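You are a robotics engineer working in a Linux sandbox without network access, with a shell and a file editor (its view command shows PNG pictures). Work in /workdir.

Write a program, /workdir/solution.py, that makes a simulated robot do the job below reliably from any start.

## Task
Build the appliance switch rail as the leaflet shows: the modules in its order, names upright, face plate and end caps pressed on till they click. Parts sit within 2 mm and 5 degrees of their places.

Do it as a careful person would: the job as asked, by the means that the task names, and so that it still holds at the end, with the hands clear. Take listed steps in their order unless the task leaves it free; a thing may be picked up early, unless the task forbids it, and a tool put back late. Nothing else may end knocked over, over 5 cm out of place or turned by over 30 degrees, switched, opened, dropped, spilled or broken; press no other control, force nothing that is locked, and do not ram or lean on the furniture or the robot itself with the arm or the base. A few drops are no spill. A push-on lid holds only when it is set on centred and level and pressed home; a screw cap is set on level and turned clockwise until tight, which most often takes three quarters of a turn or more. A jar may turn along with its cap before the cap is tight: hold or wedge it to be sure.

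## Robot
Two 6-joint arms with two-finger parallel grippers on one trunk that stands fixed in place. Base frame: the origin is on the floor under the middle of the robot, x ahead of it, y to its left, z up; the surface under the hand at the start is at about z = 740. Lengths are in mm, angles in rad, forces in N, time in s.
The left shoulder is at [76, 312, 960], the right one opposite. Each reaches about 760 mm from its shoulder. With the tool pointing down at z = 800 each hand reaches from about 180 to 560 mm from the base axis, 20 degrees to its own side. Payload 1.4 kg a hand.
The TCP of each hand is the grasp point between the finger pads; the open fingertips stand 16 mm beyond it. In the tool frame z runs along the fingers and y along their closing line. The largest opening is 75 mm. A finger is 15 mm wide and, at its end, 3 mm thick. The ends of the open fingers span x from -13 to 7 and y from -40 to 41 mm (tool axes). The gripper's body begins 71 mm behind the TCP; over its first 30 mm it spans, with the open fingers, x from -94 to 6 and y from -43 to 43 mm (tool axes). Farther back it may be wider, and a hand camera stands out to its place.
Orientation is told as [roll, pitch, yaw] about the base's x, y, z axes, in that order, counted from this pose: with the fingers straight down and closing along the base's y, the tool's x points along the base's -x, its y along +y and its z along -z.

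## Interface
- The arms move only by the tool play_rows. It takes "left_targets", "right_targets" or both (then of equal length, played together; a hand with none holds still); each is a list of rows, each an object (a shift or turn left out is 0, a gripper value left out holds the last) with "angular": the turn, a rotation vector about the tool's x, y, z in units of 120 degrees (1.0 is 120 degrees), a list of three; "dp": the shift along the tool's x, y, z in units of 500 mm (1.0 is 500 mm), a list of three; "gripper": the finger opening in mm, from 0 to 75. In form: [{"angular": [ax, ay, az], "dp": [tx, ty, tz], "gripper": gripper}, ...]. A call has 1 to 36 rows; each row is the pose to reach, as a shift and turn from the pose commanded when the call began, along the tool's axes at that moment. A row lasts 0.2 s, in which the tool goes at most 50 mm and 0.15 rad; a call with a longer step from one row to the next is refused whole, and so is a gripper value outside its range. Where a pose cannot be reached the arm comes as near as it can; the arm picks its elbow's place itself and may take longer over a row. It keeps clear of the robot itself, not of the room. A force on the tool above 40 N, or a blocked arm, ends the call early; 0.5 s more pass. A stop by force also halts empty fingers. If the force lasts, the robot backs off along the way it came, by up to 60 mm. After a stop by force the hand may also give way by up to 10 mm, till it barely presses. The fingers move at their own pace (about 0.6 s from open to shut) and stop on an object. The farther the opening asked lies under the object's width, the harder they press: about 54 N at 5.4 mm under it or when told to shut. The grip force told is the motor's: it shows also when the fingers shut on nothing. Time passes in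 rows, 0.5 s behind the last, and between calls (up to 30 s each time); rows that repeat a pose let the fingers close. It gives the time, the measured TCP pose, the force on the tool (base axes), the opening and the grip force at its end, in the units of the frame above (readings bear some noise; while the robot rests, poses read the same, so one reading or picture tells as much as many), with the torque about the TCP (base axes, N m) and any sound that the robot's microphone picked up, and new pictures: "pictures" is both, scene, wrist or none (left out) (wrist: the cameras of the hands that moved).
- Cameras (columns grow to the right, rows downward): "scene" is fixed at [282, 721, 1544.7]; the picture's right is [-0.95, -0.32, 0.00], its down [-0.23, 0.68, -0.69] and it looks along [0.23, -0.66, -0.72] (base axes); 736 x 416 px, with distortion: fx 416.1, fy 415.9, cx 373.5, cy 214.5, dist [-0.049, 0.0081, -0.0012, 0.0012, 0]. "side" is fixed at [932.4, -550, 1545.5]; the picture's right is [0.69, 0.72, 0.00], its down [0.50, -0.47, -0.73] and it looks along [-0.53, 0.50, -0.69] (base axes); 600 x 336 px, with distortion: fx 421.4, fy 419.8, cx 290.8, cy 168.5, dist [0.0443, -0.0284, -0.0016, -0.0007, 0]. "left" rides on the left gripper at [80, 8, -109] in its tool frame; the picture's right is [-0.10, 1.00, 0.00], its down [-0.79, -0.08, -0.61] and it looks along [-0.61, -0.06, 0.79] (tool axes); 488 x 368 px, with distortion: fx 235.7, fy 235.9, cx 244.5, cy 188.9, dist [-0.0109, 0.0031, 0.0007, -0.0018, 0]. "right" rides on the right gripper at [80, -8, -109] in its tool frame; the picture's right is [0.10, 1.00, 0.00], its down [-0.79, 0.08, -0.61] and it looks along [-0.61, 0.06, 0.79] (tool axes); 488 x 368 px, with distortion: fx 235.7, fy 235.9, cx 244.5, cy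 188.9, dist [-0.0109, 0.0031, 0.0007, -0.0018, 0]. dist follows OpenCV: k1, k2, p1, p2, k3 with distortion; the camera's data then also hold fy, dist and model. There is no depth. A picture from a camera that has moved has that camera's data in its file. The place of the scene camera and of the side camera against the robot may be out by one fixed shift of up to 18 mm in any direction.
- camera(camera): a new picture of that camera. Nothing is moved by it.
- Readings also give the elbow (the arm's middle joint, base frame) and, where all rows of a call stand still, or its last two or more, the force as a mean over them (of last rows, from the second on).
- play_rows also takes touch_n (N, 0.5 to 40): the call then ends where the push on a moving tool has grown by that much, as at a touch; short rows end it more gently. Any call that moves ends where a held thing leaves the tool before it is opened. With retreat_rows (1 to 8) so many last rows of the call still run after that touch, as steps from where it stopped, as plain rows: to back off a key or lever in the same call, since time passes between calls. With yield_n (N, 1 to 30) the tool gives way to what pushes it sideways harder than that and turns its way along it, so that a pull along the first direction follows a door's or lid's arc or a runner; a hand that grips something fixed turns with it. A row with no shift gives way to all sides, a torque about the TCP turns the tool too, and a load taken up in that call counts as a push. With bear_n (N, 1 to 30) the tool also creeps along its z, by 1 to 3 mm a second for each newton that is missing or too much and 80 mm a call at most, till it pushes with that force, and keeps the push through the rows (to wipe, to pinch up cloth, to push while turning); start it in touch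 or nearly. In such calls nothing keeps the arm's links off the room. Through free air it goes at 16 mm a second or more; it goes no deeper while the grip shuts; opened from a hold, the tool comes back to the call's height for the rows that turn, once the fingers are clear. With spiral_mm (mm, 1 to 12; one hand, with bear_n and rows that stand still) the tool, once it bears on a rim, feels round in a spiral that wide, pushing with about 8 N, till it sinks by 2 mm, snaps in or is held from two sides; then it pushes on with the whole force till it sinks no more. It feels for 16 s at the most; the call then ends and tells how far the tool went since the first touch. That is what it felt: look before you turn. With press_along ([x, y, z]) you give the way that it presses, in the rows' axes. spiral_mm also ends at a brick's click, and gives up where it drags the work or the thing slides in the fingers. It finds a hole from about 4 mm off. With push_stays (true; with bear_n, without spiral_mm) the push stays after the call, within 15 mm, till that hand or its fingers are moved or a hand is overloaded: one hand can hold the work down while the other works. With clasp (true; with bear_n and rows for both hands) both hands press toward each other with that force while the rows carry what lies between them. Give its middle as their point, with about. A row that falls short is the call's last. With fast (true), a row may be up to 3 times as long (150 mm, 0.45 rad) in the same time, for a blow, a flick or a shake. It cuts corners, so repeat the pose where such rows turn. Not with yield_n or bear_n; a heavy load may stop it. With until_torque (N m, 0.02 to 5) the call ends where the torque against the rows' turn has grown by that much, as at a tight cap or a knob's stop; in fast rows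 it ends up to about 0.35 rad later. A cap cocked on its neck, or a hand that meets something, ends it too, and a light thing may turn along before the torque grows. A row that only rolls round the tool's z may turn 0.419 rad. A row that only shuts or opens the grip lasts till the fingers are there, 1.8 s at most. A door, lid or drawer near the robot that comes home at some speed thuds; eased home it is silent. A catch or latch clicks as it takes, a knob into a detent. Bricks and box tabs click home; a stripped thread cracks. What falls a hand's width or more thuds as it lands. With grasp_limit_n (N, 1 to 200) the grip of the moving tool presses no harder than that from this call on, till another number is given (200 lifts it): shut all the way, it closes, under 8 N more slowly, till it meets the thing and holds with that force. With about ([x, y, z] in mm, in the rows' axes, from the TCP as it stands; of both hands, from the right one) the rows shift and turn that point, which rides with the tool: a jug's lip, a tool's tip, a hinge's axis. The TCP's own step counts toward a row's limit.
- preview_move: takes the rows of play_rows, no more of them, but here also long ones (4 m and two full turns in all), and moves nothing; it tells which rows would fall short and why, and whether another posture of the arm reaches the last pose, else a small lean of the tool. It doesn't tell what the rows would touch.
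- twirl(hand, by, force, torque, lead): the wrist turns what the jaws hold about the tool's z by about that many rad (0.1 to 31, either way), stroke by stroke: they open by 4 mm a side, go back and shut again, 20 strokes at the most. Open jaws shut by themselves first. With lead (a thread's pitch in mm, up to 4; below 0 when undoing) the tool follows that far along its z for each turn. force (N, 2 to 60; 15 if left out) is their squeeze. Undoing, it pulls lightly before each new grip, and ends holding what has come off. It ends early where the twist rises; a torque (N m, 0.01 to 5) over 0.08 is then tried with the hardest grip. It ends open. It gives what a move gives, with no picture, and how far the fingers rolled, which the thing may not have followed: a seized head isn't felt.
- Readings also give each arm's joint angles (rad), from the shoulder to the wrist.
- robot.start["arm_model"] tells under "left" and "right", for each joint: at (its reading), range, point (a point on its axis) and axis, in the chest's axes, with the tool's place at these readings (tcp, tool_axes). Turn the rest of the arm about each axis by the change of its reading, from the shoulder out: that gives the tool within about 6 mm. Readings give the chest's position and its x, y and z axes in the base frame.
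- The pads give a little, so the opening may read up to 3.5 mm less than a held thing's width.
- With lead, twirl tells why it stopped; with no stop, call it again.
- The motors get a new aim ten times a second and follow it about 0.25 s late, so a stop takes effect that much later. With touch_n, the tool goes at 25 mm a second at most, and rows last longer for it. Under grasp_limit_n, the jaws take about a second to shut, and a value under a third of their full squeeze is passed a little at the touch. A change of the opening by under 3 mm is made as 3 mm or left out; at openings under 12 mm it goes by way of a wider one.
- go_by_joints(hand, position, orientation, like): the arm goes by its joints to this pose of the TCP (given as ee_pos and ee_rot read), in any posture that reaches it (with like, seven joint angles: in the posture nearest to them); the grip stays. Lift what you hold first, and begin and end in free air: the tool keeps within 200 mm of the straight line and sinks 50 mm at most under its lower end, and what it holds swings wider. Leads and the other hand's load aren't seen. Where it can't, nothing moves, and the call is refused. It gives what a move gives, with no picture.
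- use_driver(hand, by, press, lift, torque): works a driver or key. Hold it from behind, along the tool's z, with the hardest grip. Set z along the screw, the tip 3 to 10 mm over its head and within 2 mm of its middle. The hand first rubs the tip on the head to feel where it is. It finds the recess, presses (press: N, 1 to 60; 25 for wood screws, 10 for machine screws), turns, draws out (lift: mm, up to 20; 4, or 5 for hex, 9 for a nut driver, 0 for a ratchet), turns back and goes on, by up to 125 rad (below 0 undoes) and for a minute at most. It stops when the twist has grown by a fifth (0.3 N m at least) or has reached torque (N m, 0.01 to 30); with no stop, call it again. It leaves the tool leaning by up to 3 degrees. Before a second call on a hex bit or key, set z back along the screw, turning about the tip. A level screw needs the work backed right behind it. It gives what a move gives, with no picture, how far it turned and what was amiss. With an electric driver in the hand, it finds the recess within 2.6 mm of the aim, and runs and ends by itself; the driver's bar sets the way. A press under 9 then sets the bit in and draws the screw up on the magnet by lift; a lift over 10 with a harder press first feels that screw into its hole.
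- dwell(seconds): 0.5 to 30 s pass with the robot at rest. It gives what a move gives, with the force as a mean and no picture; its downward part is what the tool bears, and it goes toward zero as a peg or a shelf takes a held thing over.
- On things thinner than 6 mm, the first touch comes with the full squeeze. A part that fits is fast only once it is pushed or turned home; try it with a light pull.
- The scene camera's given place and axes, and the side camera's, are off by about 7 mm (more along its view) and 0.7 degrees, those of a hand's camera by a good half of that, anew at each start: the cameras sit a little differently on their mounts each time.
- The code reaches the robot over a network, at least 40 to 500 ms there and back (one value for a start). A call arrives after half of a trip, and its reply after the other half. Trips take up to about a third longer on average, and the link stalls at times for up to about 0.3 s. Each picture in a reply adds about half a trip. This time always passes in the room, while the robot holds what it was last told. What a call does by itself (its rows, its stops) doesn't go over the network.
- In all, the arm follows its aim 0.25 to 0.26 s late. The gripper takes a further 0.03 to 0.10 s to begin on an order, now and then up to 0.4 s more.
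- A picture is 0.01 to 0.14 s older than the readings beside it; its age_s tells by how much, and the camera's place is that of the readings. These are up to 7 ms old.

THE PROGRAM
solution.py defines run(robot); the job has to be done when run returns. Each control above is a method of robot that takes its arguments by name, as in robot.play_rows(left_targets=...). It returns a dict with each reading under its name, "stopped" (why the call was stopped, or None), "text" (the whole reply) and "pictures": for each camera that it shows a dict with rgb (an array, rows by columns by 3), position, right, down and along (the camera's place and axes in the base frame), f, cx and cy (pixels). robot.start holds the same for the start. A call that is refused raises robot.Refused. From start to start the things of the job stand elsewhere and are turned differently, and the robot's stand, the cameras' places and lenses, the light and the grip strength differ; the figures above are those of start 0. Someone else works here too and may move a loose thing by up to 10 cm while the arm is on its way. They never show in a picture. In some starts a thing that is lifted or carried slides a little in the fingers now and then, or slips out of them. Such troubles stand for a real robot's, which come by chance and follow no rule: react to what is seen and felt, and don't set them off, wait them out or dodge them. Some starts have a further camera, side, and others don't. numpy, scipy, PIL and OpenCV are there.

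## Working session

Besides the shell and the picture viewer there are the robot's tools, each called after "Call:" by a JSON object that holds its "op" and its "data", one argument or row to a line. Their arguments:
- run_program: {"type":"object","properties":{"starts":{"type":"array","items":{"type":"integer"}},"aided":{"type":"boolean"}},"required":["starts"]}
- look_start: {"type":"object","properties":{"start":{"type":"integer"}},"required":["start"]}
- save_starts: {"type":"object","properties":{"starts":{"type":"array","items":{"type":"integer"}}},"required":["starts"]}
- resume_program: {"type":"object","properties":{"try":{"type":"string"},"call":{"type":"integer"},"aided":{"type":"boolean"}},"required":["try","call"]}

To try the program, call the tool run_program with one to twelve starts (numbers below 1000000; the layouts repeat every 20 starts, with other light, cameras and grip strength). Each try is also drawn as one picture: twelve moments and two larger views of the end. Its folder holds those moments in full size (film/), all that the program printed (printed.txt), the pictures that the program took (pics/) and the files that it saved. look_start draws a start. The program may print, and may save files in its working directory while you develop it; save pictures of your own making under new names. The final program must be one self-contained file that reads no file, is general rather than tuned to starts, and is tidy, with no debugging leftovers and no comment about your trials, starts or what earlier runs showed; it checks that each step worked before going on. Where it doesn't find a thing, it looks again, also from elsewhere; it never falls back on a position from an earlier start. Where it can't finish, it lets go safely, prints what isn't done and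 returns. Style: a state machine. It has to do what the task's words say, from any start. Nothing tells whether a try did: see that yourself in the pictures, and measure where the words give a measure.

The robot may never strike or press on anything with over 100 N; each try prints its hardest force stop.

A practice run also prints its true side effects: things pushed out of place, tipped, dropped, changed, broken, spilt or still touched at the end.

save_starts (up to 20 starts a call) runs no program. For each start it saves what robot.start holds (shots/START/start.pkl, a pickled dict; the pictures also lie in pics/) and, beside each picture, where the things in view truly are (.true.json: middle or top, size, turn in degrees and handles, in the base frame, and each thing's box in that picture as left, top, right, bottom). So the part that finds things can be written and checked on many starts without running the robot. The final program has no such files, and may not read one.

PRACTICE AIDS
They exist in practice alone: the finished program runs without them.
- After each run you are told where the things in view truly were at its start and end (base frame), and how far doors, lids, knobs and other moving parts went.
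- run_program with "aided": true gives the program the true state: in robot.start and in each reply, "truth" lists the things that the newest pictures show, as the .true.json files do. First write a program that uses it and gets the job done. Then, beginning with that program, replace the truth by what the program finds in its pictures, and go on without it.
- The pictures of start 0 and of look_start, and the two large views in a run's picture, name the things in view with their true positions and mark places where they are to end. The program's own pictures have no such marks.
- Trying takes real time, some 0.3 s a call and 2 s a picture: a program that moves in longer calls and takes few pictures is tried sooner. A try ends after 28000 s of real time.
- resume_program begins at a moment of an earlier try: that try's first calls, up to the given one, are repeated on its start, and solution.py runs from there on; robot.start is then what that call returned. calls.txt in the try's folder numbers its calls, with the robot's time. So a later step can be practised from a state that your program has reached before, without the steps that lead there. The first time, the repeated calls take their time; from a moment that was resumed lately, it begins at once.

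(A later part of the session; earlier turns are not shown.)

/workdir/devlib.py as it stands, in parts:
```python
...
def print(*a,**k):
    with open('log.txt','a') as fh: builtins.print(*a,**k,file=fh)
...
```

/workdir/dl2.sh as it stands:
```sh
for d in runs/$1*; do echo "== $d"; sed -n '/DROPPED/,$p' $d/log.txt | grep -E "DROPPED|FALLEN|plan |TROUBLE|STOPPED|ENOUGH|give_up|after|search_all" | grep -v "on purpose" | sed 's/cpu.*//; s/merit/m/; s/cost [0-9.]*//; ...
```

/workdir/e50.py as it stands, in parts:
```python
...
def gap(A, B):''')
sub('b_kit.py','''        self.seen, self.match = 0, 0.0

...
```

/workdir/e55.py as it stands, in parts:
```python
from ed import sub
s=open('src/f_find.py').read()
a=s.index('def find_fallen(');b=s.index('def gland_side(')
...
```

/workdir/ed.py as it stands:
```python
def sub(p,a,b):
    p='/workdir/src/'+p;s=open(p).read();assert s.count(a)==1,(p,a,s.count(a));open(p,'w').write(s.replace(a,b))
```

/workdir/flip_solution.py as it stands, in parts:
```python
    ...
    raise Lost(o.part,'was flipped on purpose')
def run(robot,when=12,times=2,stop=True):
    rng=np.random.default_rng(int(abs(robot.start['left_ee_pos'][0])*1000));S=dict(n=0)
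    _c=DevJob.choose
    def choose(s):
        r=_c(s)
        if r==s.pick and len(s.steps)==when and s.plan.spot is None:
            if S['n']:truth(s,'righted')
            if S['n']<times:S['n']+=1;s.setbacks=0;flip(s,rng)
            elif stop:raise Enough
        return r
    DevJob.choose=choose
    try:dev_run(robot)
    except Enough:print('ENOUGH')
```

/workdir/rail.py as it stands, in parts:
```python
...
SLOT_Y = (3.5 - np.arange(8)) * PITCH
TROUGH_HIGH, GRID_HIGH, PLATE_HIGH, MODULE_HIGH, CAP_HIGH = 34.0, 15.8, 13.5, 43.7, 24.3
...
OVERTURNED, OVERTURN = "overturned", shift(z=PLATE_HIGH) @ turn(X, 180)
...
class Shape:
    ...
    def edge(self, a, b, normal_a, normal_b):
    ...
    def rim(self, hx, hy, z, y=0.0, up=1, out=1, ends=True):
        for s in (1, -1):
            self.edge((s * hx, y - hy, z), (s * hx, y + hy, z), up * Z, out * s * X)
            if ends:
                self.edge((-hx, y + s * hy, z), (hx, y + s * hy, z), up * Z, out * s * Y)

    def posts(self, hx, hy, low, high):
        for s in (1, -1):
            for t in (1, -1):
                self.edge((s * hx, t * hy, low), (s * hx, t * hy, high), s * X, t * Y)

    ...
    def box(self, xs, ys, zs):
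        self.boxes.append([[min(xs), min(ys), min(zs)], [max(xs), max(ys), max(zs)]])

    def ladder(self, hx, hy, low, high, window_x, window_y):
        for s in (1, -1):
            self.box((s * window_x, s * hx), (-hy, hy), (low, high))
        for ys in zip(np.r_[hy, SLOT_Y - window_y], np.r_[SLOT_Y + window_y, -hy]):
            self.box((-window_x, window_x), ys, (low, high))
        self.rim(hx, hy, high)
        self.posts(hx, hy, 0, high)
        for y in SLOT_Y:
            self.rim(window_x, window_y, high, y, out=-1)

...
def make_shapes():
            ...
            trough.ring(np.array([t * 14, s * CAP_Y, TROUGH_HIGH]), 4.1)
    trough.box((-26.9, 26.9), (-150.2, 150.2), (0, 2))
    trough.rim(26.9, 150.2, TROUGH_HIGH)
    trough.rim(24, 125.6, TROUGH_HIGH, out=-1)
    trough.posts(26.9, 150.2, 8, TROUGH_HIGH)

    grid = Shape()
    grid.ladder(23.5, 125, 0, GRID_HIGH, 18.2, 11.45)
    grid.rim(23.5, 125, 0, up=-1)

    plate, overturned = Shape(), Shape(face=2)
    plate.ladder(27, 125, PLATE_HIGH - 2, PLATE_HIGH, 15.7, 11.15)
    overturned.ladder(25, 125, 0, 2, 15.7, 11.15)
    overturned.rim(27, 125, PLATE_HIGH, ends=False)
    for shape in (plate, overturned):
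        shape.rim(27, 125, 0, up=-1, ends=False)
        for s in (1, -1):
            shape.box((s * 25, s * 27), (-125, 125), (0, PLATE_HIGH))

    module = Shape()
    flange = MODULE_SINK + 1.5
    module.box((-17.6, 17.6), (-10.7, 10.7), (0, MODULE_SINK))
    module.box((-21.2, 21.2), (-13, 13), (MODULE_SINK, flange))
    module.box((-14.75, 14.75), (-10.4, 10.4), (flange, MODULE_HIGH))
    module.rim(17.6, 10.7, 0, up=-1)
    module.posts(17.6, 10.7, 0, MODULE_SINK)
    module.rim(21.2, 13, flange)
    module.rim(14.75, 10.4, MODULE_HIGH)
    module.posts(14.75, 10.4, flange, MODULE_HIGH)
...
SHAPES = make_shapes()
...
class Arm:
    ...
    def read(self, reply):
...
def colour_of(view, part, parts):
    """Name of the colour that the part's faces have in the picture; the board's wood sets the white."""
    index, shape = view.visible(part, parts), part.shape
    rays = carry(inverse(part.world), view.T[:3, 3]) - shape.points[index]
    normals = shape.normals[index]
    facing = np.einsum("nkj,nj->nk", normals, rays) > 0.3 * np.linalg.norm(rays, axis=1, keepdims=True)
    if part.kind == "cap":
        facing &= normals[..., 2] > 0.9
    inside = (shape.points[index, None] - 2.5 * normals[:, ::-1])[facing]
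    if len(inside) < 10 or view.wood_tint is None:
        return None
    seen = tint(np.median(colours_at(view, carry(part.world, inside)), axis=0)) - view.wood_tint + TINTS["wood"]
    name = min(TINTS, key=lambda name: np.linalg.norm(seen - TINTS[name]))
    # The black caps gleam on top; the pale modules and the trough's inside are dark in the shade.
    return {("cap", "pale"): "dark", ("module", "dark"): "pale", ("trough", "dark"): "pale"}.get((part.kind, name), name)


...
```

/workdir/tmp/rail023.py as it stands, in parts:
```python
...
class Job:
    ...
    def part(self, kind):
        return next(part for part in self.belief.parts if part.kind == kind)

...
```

View /workdir/tmp/m.jpg

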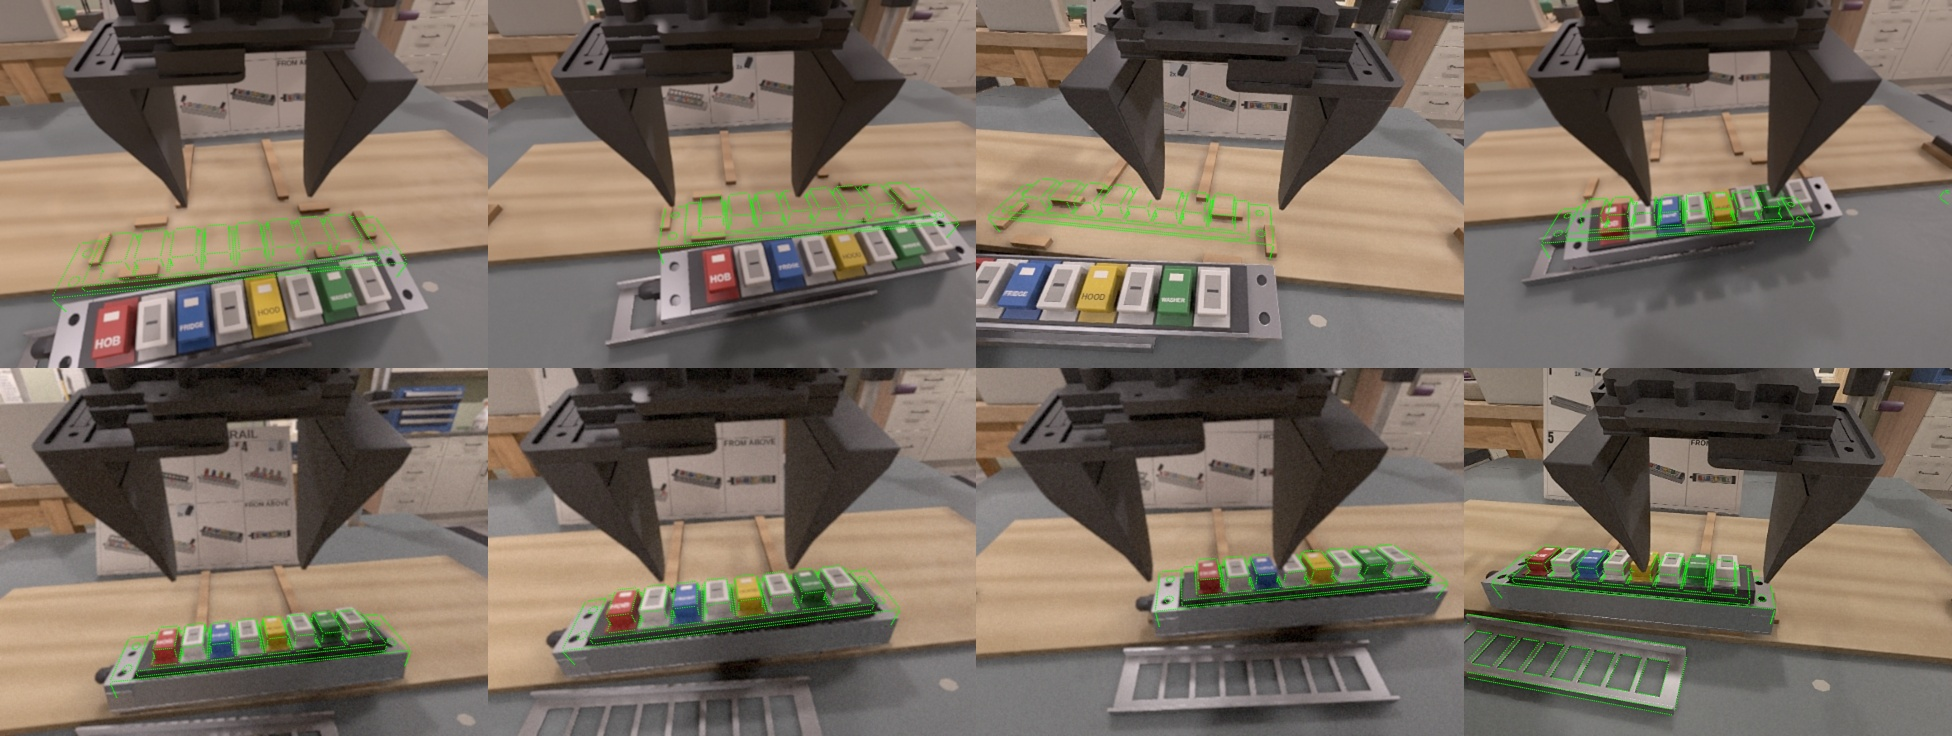

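```bash
cd /workdir && python - <<'E'
from ed import sub
sub('b_kit.py','''        self.rim(hx, hy, high)
        self.posts(hx, hy, 0, high)
        for y in SLOT_Y:''','''        for y in SLOT_Y:''')
sub('b_kit.py','''    grid.rim(23.5, 125, 0, up=-1)
''','''    grid.rim(23.5, 125, GRID_HIGH)
    grid.rim(23.5, 125, 0, up=-1)
    grid.posts(23.5, 125, 0, GRID_HIGH)
''')
sub('b_kit.py','''    overturned.ladder(25, 125, 0, 2, 15.7, 11.15)
    overturned.rim(27, 125, PLATE_HIGH, ends=False)
    for shape in (plate, overturned):
        shape.rim(27, 125, 0, up=-1, ends=False)
        for s in (1, -1):
            shape.box((s * 25, s * 27), (-125, 125), (0, PLATE_HIGH))
''','''    overturned.ladder(25, 125, 0, 2, 15.7, 11.15)
    for shape, half, face in ((plate, 27, PLATE_HIGH), (overturned, 25, 2)):
        shape.rim(27, 125, PLATE_HIGH, ends=False)
        shape.rim(27, 125, 0, up=-1, ends=False)
        shape.posts(half, 125, 0, face)
        for s in (1, -1):
            shape.edge((-half, s * 125, face), (half, s * 125, face), Z, s * Y)
            shape.box((s * 25, s * 27), (-125, 125), (0, PLATE_HIGH))
''')
sub('f_find.py','''    # The black caps gleam on top; the pale modules and the trough's inside are dark in the shade.
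    return {("cap", "pale"): "dark", ("module", "dark"): "pale", ("trough", "dark"): "pale"}.get((part.kind, name), name)
''','''    # The black caps gleam on top; the pale modules and the insides of trough and face plate are dark in the shade.
    if name == "dark" and (part.kind in ("module", "trough") or part.form == OVERTURNED):
        return "pale"
    return "dark" if (part.kind, name) == ("cap", "pale") else name
''')
E
./build.sh; python - <<'E'
import numpy as np, importlib.util
def load(p):
    s=importlib.util.spec_from_file_location('m',p);m=importlib.util.module_from_spec(s);s.loader.exec_module(m);return m
a,b=load('final_v3.py'),load('rail.py')
for k in a.SHAPES:
    f=lambda s:np.unique(np.round(np.c_[s.points,s.along,s.normals.reshape(len(s.points),-1)],4),axis=0)
    print(k,np.array_equal(f(a.SHAPES[k]),f(b.SHAPES[k])),np.array_equal(a.SHAPES[k].boxes,b.SHAPES[k].boxes))
print(len(b.SHAPES['overturned'].points))
E
sed -i 's/def run(robot,when=12,times=2,stop=True)/def run(robot,when=3,times=1,stop=False)/' flip_solution.py; cp flip_solution.py solution.py
```

```text
board True True
trough True True
grid True True
plate True True
module True True
cap True True
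on its side True True
on its edge True True
on its head True True
932
```

Call:
{"op": "run_program", "data": {
  "starts": [6062,6063],
  "aided": true
}}

```text
start 6062: the program ran to its end; ended at 728 s after 352 calls; force stops 0; side effects: none; picture: runs/059_start6062/film.png
truly, at the start (base frame, mm): module grid middle [571.0, 45.0, 768.0], turned -90.0 degrees; red hob module middle [493.0, -225.0, 774.0], turned -90.0 degrees; white fuse module middle [493.0, 250.0, 774.0], turned -90.0 degrees; blue fridge module middle [568.0, 415.0, 774.0], turned -90.0 degrees; white fuse module middle [493.0, 380.0, 774.0], turned -90.0 degrees; yellow hood module middle [493.0, 315.0, 774.0], turned -90.0 degrees; white fuse module middle [568.0, -325.0, 774.0], turned -90.0 degrees; green washer module middle [493.0, -160.0, 774.0], turned -90.0 degrees; white fuse module middle [493.0, -290.0, 774.0], turned -90.0 degrees; face plate middle [656.0, 45.0, 767.0], turned -90.0 degrees; end cap middle [493.0, 445.0, 766.0], turned -90.0 degrees; end cap middle [493.0, -355.0, 766.0], turned -90.0 degrees; aluminium trough middle [484.0, 56.0, 769.0], turned -90.0 degrees; switch kit board middle [568.0, 45.0, 751.0], turned -90.0 degrees
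truly, at the end (base frame, mm): module grid middle [484.0, 45.0, 786.0], turned -90.0 degrees; red hob module middle [484.0, 143.0, 788.0], turned -90.0 degrees; white fuse module middle [484.0, 59.0, 788.0], turned -90.0 degrees; blue fridge module middle [484.0, 87.0, 788.0], turned -90.0 degrees; white fuse module middle [484.0, 115.0, 788.0], turned -90.0 degrees; yellow hood module middle [484.0, 31.0, 788.0], turned -90.0 degrees; white fuse module middle [484.0, -53.0, 788.0], turned -90.0 degrees; green washer module middle [484.0, -25.0, 788.0], turned -90.0 degrees; white fuse module middle [484.0, 3.0, 788.0], turned -90.0 degrees; face plate middle [484.0, 46.0, 793.0], turned -90.0 degrees; end cap middle [484.0, 184.0, 790.0], turned -90.0 degrees; end cap middle [484.0, -92.0, 790.0], turned -89.0 degrees; aluminium trough middle [484.0, 56.0, 769.0], turned -90.0 degrees; switch kit board middle [568.0, 45.0, 751.0], turned -90.0 degrees
truly, parts that move: laser bracket slides from 0 (shut) to 160 (open) mm: -0 at the start, -0 to -0 on the way, -0 at the end; laser pole crank turns from 0 (shut) to 2880 (open) degrees: -0 at the start, -0 to -0 on the way, -0 at the end
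Setback: the face plate was flipped on purpose
The rail is built.

start 6063: the program ran to its end; ended at 821 s after 411 calls; force stops 0; side effects: none; picture: runs/059_start6063/film.png
truly, at the start (base frame, mm): module grid middle [571.0, 45.0, 768.0], turned -90.0 degrees; red hob module middle [493.0, -225.0, 774.0], turned -90.0 degrees; white fuse module middle [493.0, 250.0, 774.0], turned -90.0 degrees; blue fridge module middle [568.0, 415.0, 774.0], turned -90.0 degrees; white fuse module middle [493.0, 380.0, 774.0], turned -90.0 degrees; yellow hood module middle [493.0, 315.0, 774.0], turned -90.0 degrees; white fuse module middle [568.0, -325.0, 774.0], turned -90.0 degrees; green washer module middle [493.0, -160.0, 774.0], turned -90.0 degrees; white fuse module middle [493.0, -290.0, 774.0], turned -90.0 degrees; face plate middle [656.0, 45.0, 767.0], turned -90.0 degrees; end cap middle [493.0, 445.0, 766.0], turned -90.0 degrees; end cap middle [493.0, -355.0, 766.0], turned -90.0 degrees; aluminium trough middle [484.0, 56.0, 769.0], turned -90.0 degrees; switch kit board middle [568.0, 45.0, 751.0], turned -90.0 degrees
truly, at the end (base frame, mm): module grid middle [484.0, 45.0, 786.0], turned -90.0 degrees; red hob module middle [483.0, 143.0, 788.0], turned -90.0 degrees; white fuse module middle [484.0, 59.0, 788.0], turned -90.0 degrees; blue fridge module middle [483.0, 87.0, 788.0], turned -90.0 degrees; white fuse module middle [483.0, 115.0, 788.0], turned -90.0 degrees; yellow hood module middle [484.0, 31.0, 788.0], turned -90.0 degrees; white fuse module middle [484.0, -53.0, 788.0], turned -90.0 degrees; green washer module middle [484.0, -25.0, 788.0], turned -90.0 degrees; white fuse module middle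 [484.0, 3.0, 788.0], turned -90.0 degrees; face plate middle [484.0, 45.0, 793.0], turned -90.0 degrees; end cap middle [483.0, 183.0, 790.0], turned -89.0 degrees; end cap middle [484.0, -93.0, 790.0], turned -90.0 degrees; aluminium trough middle [484.0, 56.0, 769.0], turned -90.0 degrees; switch kit board middle [568.0, 45.0, 751.0], turned -90.0 degrees
truly, parts that move: laser bracket slides from 0 (shut) to 160 (open) mm: -0 at the start, -0 to -0 on the way, -0 at the end; laser pole crank turns from 0 (shut) to 2880 (open) degrees: -0 at the start, -0 to -0 on the way, -0 at the end
Setback: the right arm was stopped: stopped in row 20 (right hand): the held thing left the tool; the commanded pose is now the measured one
Setback: the left arm was stopped: stopped in row 4 (left hand): the held thing left the tool; the commanded pose is now the measured one
The rail is built.
```

```bash
cd /workdir && cp rail.py solution.py && for d in runs/059*; do echo "== $d"; grep -vE "^look" $d/log.txt | grep -E "TRUTH|believed|STOPPED|TROUBLE|turn_over|search|put_aside|plan " | cut -c1-170 | sed 's/np.float64//g' | tail -32; done; awk 'length>126' rail.py | wc -l; python -m pyflakes rail.py 2>&1 | head
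```

```text
== runs/059_start6062
   plan face plate left merit 1.61 cost 0.025 at [655.6  44.4 760.5  -0.    0.   -0.1] [390. 215. 740.   0.   0.   0.] cpu 0.2
## put_aside call 23 t=47.2 grid
   plan grid left merit 0.85 cost 0.000 at [571.5  44.8 760.3   0.1  -0.1  -0. ]  cpu 0.1
   plan red module right merit 1.66 cost 0.000 at [ 492.5 -226.   753.    -0.     0.     1.3] [390. -75. 740.   0.   0.   0.] cpu 1.7
## put_aside call 52 t=103.4 red module
   plan red module left merit 0.85 cost 0.000 at [390.3 -76.9 740.3   0.    0.   -0.1]  cpu 0.0
   plan blue module left merit 0.60 cost 0.075 at [568.1 415.7 752.7   0.1   0.    1.8]  cpu 0.1
   plan yellow module left merit 0.81 cost 0.000 at [493.4 315.5 752.5   0.1  -0.    0.7]  cpu 0.1
   plan green module right merit 0.75 cost 0.100 at [ 493.  -161.1  752.5   -0.     0.1    0.7]  cpu 0.0
   plan fuse left merit 0.85 cost 0.000 at [493.1 379.9 752.6   0.   -0.   -0. ]  cpu 0.2
   plan fuse left merit 0.85 cost 0.000 at [492.9 249.8 752.6  -0.    0.    0.2]  cpu 0.1
   plan fuse right merit 0.72 cost 0.125 at [ 493.  -291.3  752.4   -0.1    0.1    0.3]  cpu 0.1
   plan fuse right merit 0.57 cost 0.000 at [ 568.2 -326.6  752.3   -0.     0.1   -0.8]  cpu 0.0
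   plan face plate left merit 0.85 cost 0.000 at [385.8 212.9 740.7   0.    0.   -0.2]  cpu 0.0
   TRUTH flipped ([377.0, -107.0, 747.0], 177.0, 180)
   believed [ 376.8 -106.   740.8   -0.     0.    -2.9] 0.6243822075782537
   TROUBLE the face plate was flipped on purpose
## search call 224 t=434.3 face plate
   plan face plate left merit 0.85 cost 0.000 at [ 376.5 -106.7  741.9   -0.1   -1.    -3. ] [ 376.5 -106.7  741.9   -0.1   -1.    -3. ] cpu 0.1
## turn_over call 244 t=517.4 face plate
## put_aside call 255 t=544.8 face plate
   plan face plate left merit 0.80 cost 0.050 at [ 391.5 -126.5  740.8   -0.1   -0.    -0.4]  cpu 0.0
   TRUTH righted ([392.0, -127.0, 747.0], -1.0, 0)
   plan end cap left merit 0.66 cost 0.050 at [491.7 444.9 754.5  -0.   -0.2  -0.4]  cpu 0.1
   plan end cap right merit 0.85 cost 0.000 at [ 493.5 -357.   753.1   -0.4    0.1   -0.2]  cpu 0.0
== runs/059_start6063
   plan face plate left merit 1.61 cost 0.025 at [656.1  45.1 760.1   0.    0.   -0.1] [390. 215. 740.   0.   0.   0.] cpu 0.2
## put_aside call 29 t=59.7 grid
   plan grid left merit 0.85 cost 0.000 at [571.6  45.6 760.1   0.   -0.2  -0.1]  cpu 0.0
   plan red module right merit 1.65 cost 0.000 at [ 493.  -226.2  752.4   -0.     0.     0.8] [390. -10. 740.   0.   0.   0.] cpu 1.2
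## put_aside call 66 t=130.7 red module
   plan red module left merit 0.85 cost 0.000 at [389.3 -10.5 740.5   0.    0.   -0.1]  cpu 0.0
   plan blue module left merit 0.54 cost 0.075 at [567.8 415.7 752.7  -0.   -0.1   1.3]  cpu 0.1
   plan yellow module left merit 0.80 cost 0.050 at [493.2 315.3 752.6   0.   -0.1   0.1]  cpu 0.1
   plan green module right merit 0.75 cost 0.100 at [ 493.1 -160.6  752.5   -0.     0.1    0.8]  cpu 0.0
   plan fuse left merit 0.85 cost 0.000 at [493.1 380.  752.7  -0.2   0.1  -0. ]  cpu 0.2
   plan fuse left merit 0.85 cost 0.000 at [492.9 250.1 752.8   0.1   0.1   0.1]  cpu 0.1
   plan fuse right merit 0.70 cost 0.125 at [ 492.9 -290.7  752.5   -0.1    0.1    0.2]  cpu 0.1
   plan fuse right merit 1.64 cost 0.000 at [ 568.3 -326.2  752.6   -0.     0.2   -0.7] [390. -75. 740.   0.   0.   0.] cpu 0.7
## put_aside call 222 t=423.2 fuse
   plan fuse right merit 0.84 cost 0.000 at [390.6 -77.3 740.7  -0.   -0.   -0.1]  cpu 0.0
   plan face plate left merit 0.85 cost 0.000 at [387.9 212.2 740.8  -0.   -0.   -0.4]  cpu 0.0
   [call 269 ] STOPPED stopped in row 20 (right hand): the held thing left the tool; the commanded pose is now the measured one
   TROUBLE the right arm was stopped: stopped in row 20 (right hand): the held thing left the tool; the commanded pose is now the measured one
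## search call 272 t=528.7 face plate
   plan face plate left merit 0.85 cost 0.000 at [322.7  29.6 740.7  -0.2  -0.    0.6] [322.7  29.6 740.7  -0.2  -0.    0.6] cpu 0.1
## turn_over call 284 t=557.4 face plate
   [call 285 ] STOPPED stopped in row 4 (left hand): the held thing left the tool; the commanded pose is now the measured one
   TROUBLE the left arm was stopped: stopped in row 4 (left hand): the held thing left the tool; the commanded pose is now the measured one
## search call 288 t=564.1 face plate
   plan face plate left merit 0.85 cost 0.000 at [320.1  28.9 741.    0.   -0.1   1.9] [320.1  28.9 741.    0.   -0.1   1.9] cpu 0.1
## turn_over call 301 t=588.4 face plate
## put_aside call 312 t=616.4 face plate
   plan face plate left merit 0.80 cost 0.050 at [ 389.7 -125.   740.9   -0.     0.     0.3]  cpu 0.0
   TRUTH righted ([390.0, -125.0, 747.0], 0.0, 0)
   plan end cap left merit 0.80 cost 0.050 at [492.4 445.3 754.4  -0.1  -0.1  -0. ]  cpu 0.1
   plan end cap right merit 0.85 cost 0.000 at [ 492.8 -355.4  753.9   -0.2   -0.1   -0. ]  cpu 0.0
0
python3.13: No module named pyflakes
```

View /workdir/runs/059_start6063/film.png

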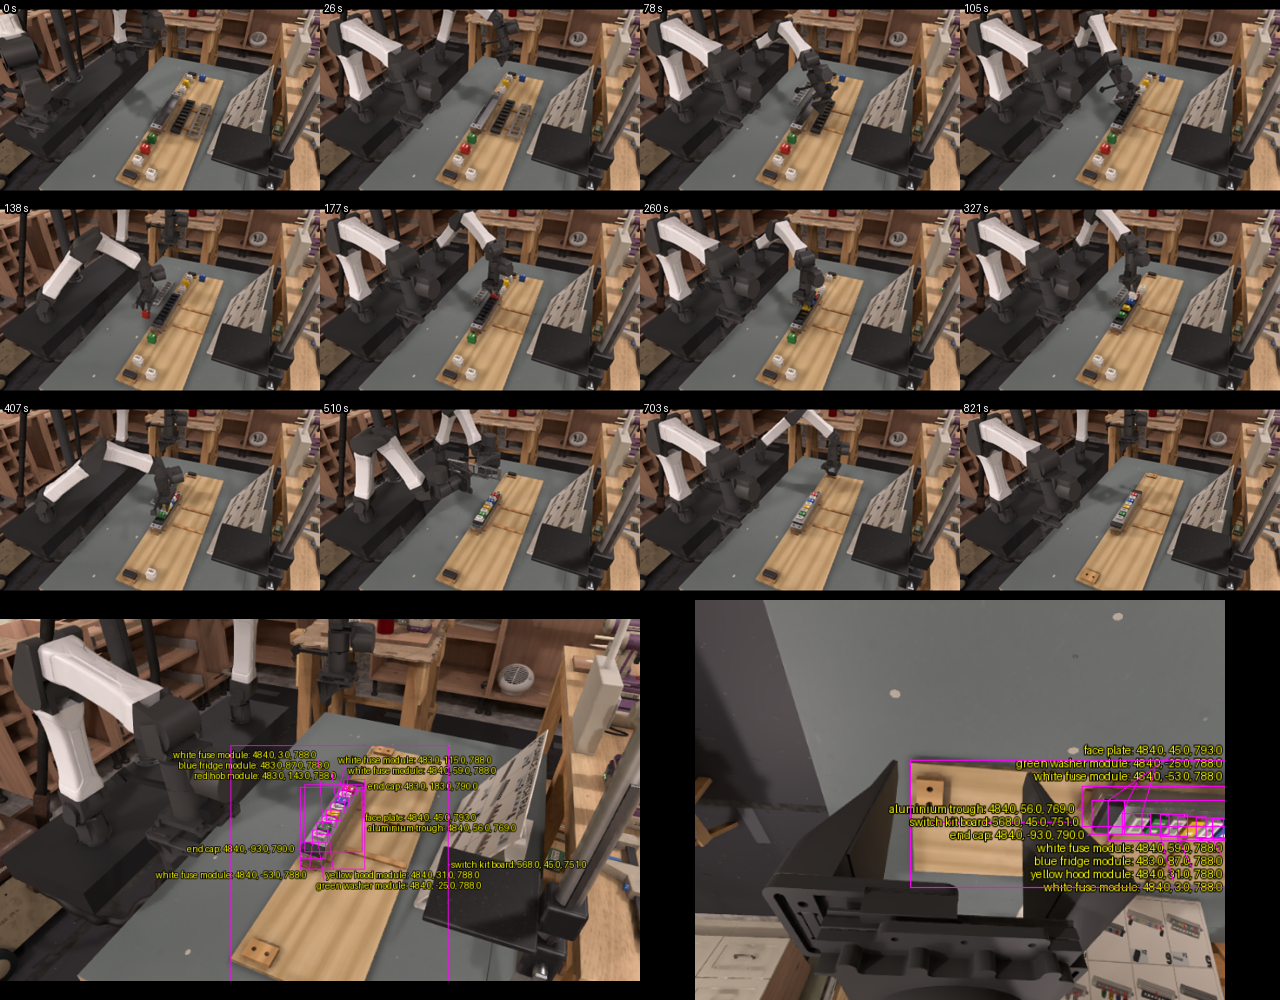

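```bash
cd /workdir; ps aux --sort=-%cpu | head -4 | cut -c1-150; for d in runs/057_start604[01] runs/057_start6051 runs/058* runs/059*; do echo $d $(ls -lrt --time-style=+%H:%M:%S $d | awk 'NR>1{print $6}' | sed -n '1p;$p'); done; ls -l --time-style=+%H:%M:%S runs/059_start6062/o0[0-2]*.jpg runs/059_start6062/o3[4-9]*.jpg | awk '{print $6,$7}'; python - <<'E'
import ast
src=open('rail.py').read();t=ast.parse(src)
import re,collections
names=collections.Counter(re.findall(r'[A-Za-z_]\w*',src))
defs=[n.name for n in ast.walk(t) if isinstance(n,(ast.FunctionDef,ast.ClassDef))]+[x.id for n in t.body if isinstance(n,ast.Assign) for tt in n.targets for x in ast.walk(tt) if isinstance(x,ast.Name)]+[a.asname or a.name for n in t.body if isinstance(n,(ast.Import,ast.ImportFrom)) for a in n.names]
print('unused',[d for d in defs if names[d]<2])
print(src[:1200])
E
```

```text
USER       PID %CPU %MEM    VSZ   RSS TTY      STAT START   TIME COMMAND
root         1  0.4  0.3  67268 15016 ?        S<Ll Dec26   5:42 /process_api --firecracker-init --addr 0.0.0.0:2024 --max-ws-buffer-size 32768 --bloc
root     16168  0.3  0.0      0     0 ?        I    14:41   1:14 [kdamond.0]
runs/057_start6040 00:00:00 19:07:42
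runs/057_start6041 00:00:00 19:10:29
runs/057_start6051 00:00:00 19:11:44
runs/058_start6060 00:00:00 19:29:07
runs/058_start6061 00:00:00 19:28:37
runs/059_start6062 00:00:00 20:08:20
runs/059_start6063 00:00:00 20:09:50
19:46:58 runs/059_start6062/o004.jpg
19:47:03 runs/059_start6062/o006.jpg
19:47:10 runs/059_start6062/o008.jpg
19:47:20 runs/059_start6062/o012.jpg
19:47:26 runs/059_start6062/o014.jpg
19:47:32 runs/059_start6062/o016.jpg
19:47:57 runs/059_start6062/o020.jpg
19:48:02 runs/059_start6062/o022.jpg
19:48:18 runs/059_start6062/o025.jpg
20:07:07 runs/059_start6062/o340.jpg
20:07:11 runs/059_start6062/o343.jpg
20:07:14 runs/059_start6062/o345.jpg
20:07:29 runs/059_start6062/o349.jpg
20:07:36 runs/059_start6062/o351.jpg
unused []
"""Builds the appliance switch rail with two soft arms and their hand cameras.

The arm readings are some degrees off, so every picture is fitted to edge models of the kit.
One Kalman filter holds the poses of the parts and the reading errors of both arms.
Parts go in corner first, which lets the soft joints take up the last millimetres.
Lengths are in mm, forces in N; angles are in rad unless a name or a table says degrees.
"""
from functools import partial
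from itertools import cycle, permutations, product

import cv2
import numpy as np
from scipy.optimize import minimize

# --------------------------------------------------------------------------- poses

X, Y, Z = np.eye(3)


def rotation(rotvec):
    return cv2.Rodrigues(np.asarray(rotvec, float))[0]


def rotvec_of(R):
    v = np.array([R[2, 1] - R[1, 2], R[0, 2] - R[2, 0], R[1, 0] - R[0, 1]]) / 2
    sine, cosine = np.linalg.norm(v), (np.trace(R) - 1) / 2
    if cosine < -0.9:
        return cv2.Rodrigues(R)[0].ravel()
    return v * np.arctan2(sine, cosine) / sine if sine > 1e-12 else v


def pose(place=(0, 0, 0), R=None):
    T = np.eye(4)
    T[:3, 3] = place
    if R is not None:
        T[:3, :3] = R
    return T


def 
```

```bash
cd /workdir && cp rail.py solution.py && cp rail.py final_v4.py && rm -rf src_v4 && cp -r src src_v4 && grep -nE "open\(|pickle|truth|import " solution.py; cat ok.py
```

```text
8:from functools import partial
9:from itertools import cycle, permutations, product
11:import cv2
12:import numpy as np
13:from scipy.optimize import minimize
import sys,glob
for d in sorted(glob.glob('runs/%s_*'%sys.argv[1])):
    print(d[5:],' | '.join(l.replace('Setback: ','').replace('; the commanded pose is now the measured one','')[:90] for l in open(d+'/printed.txt').read().strip().split('\n')))
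```

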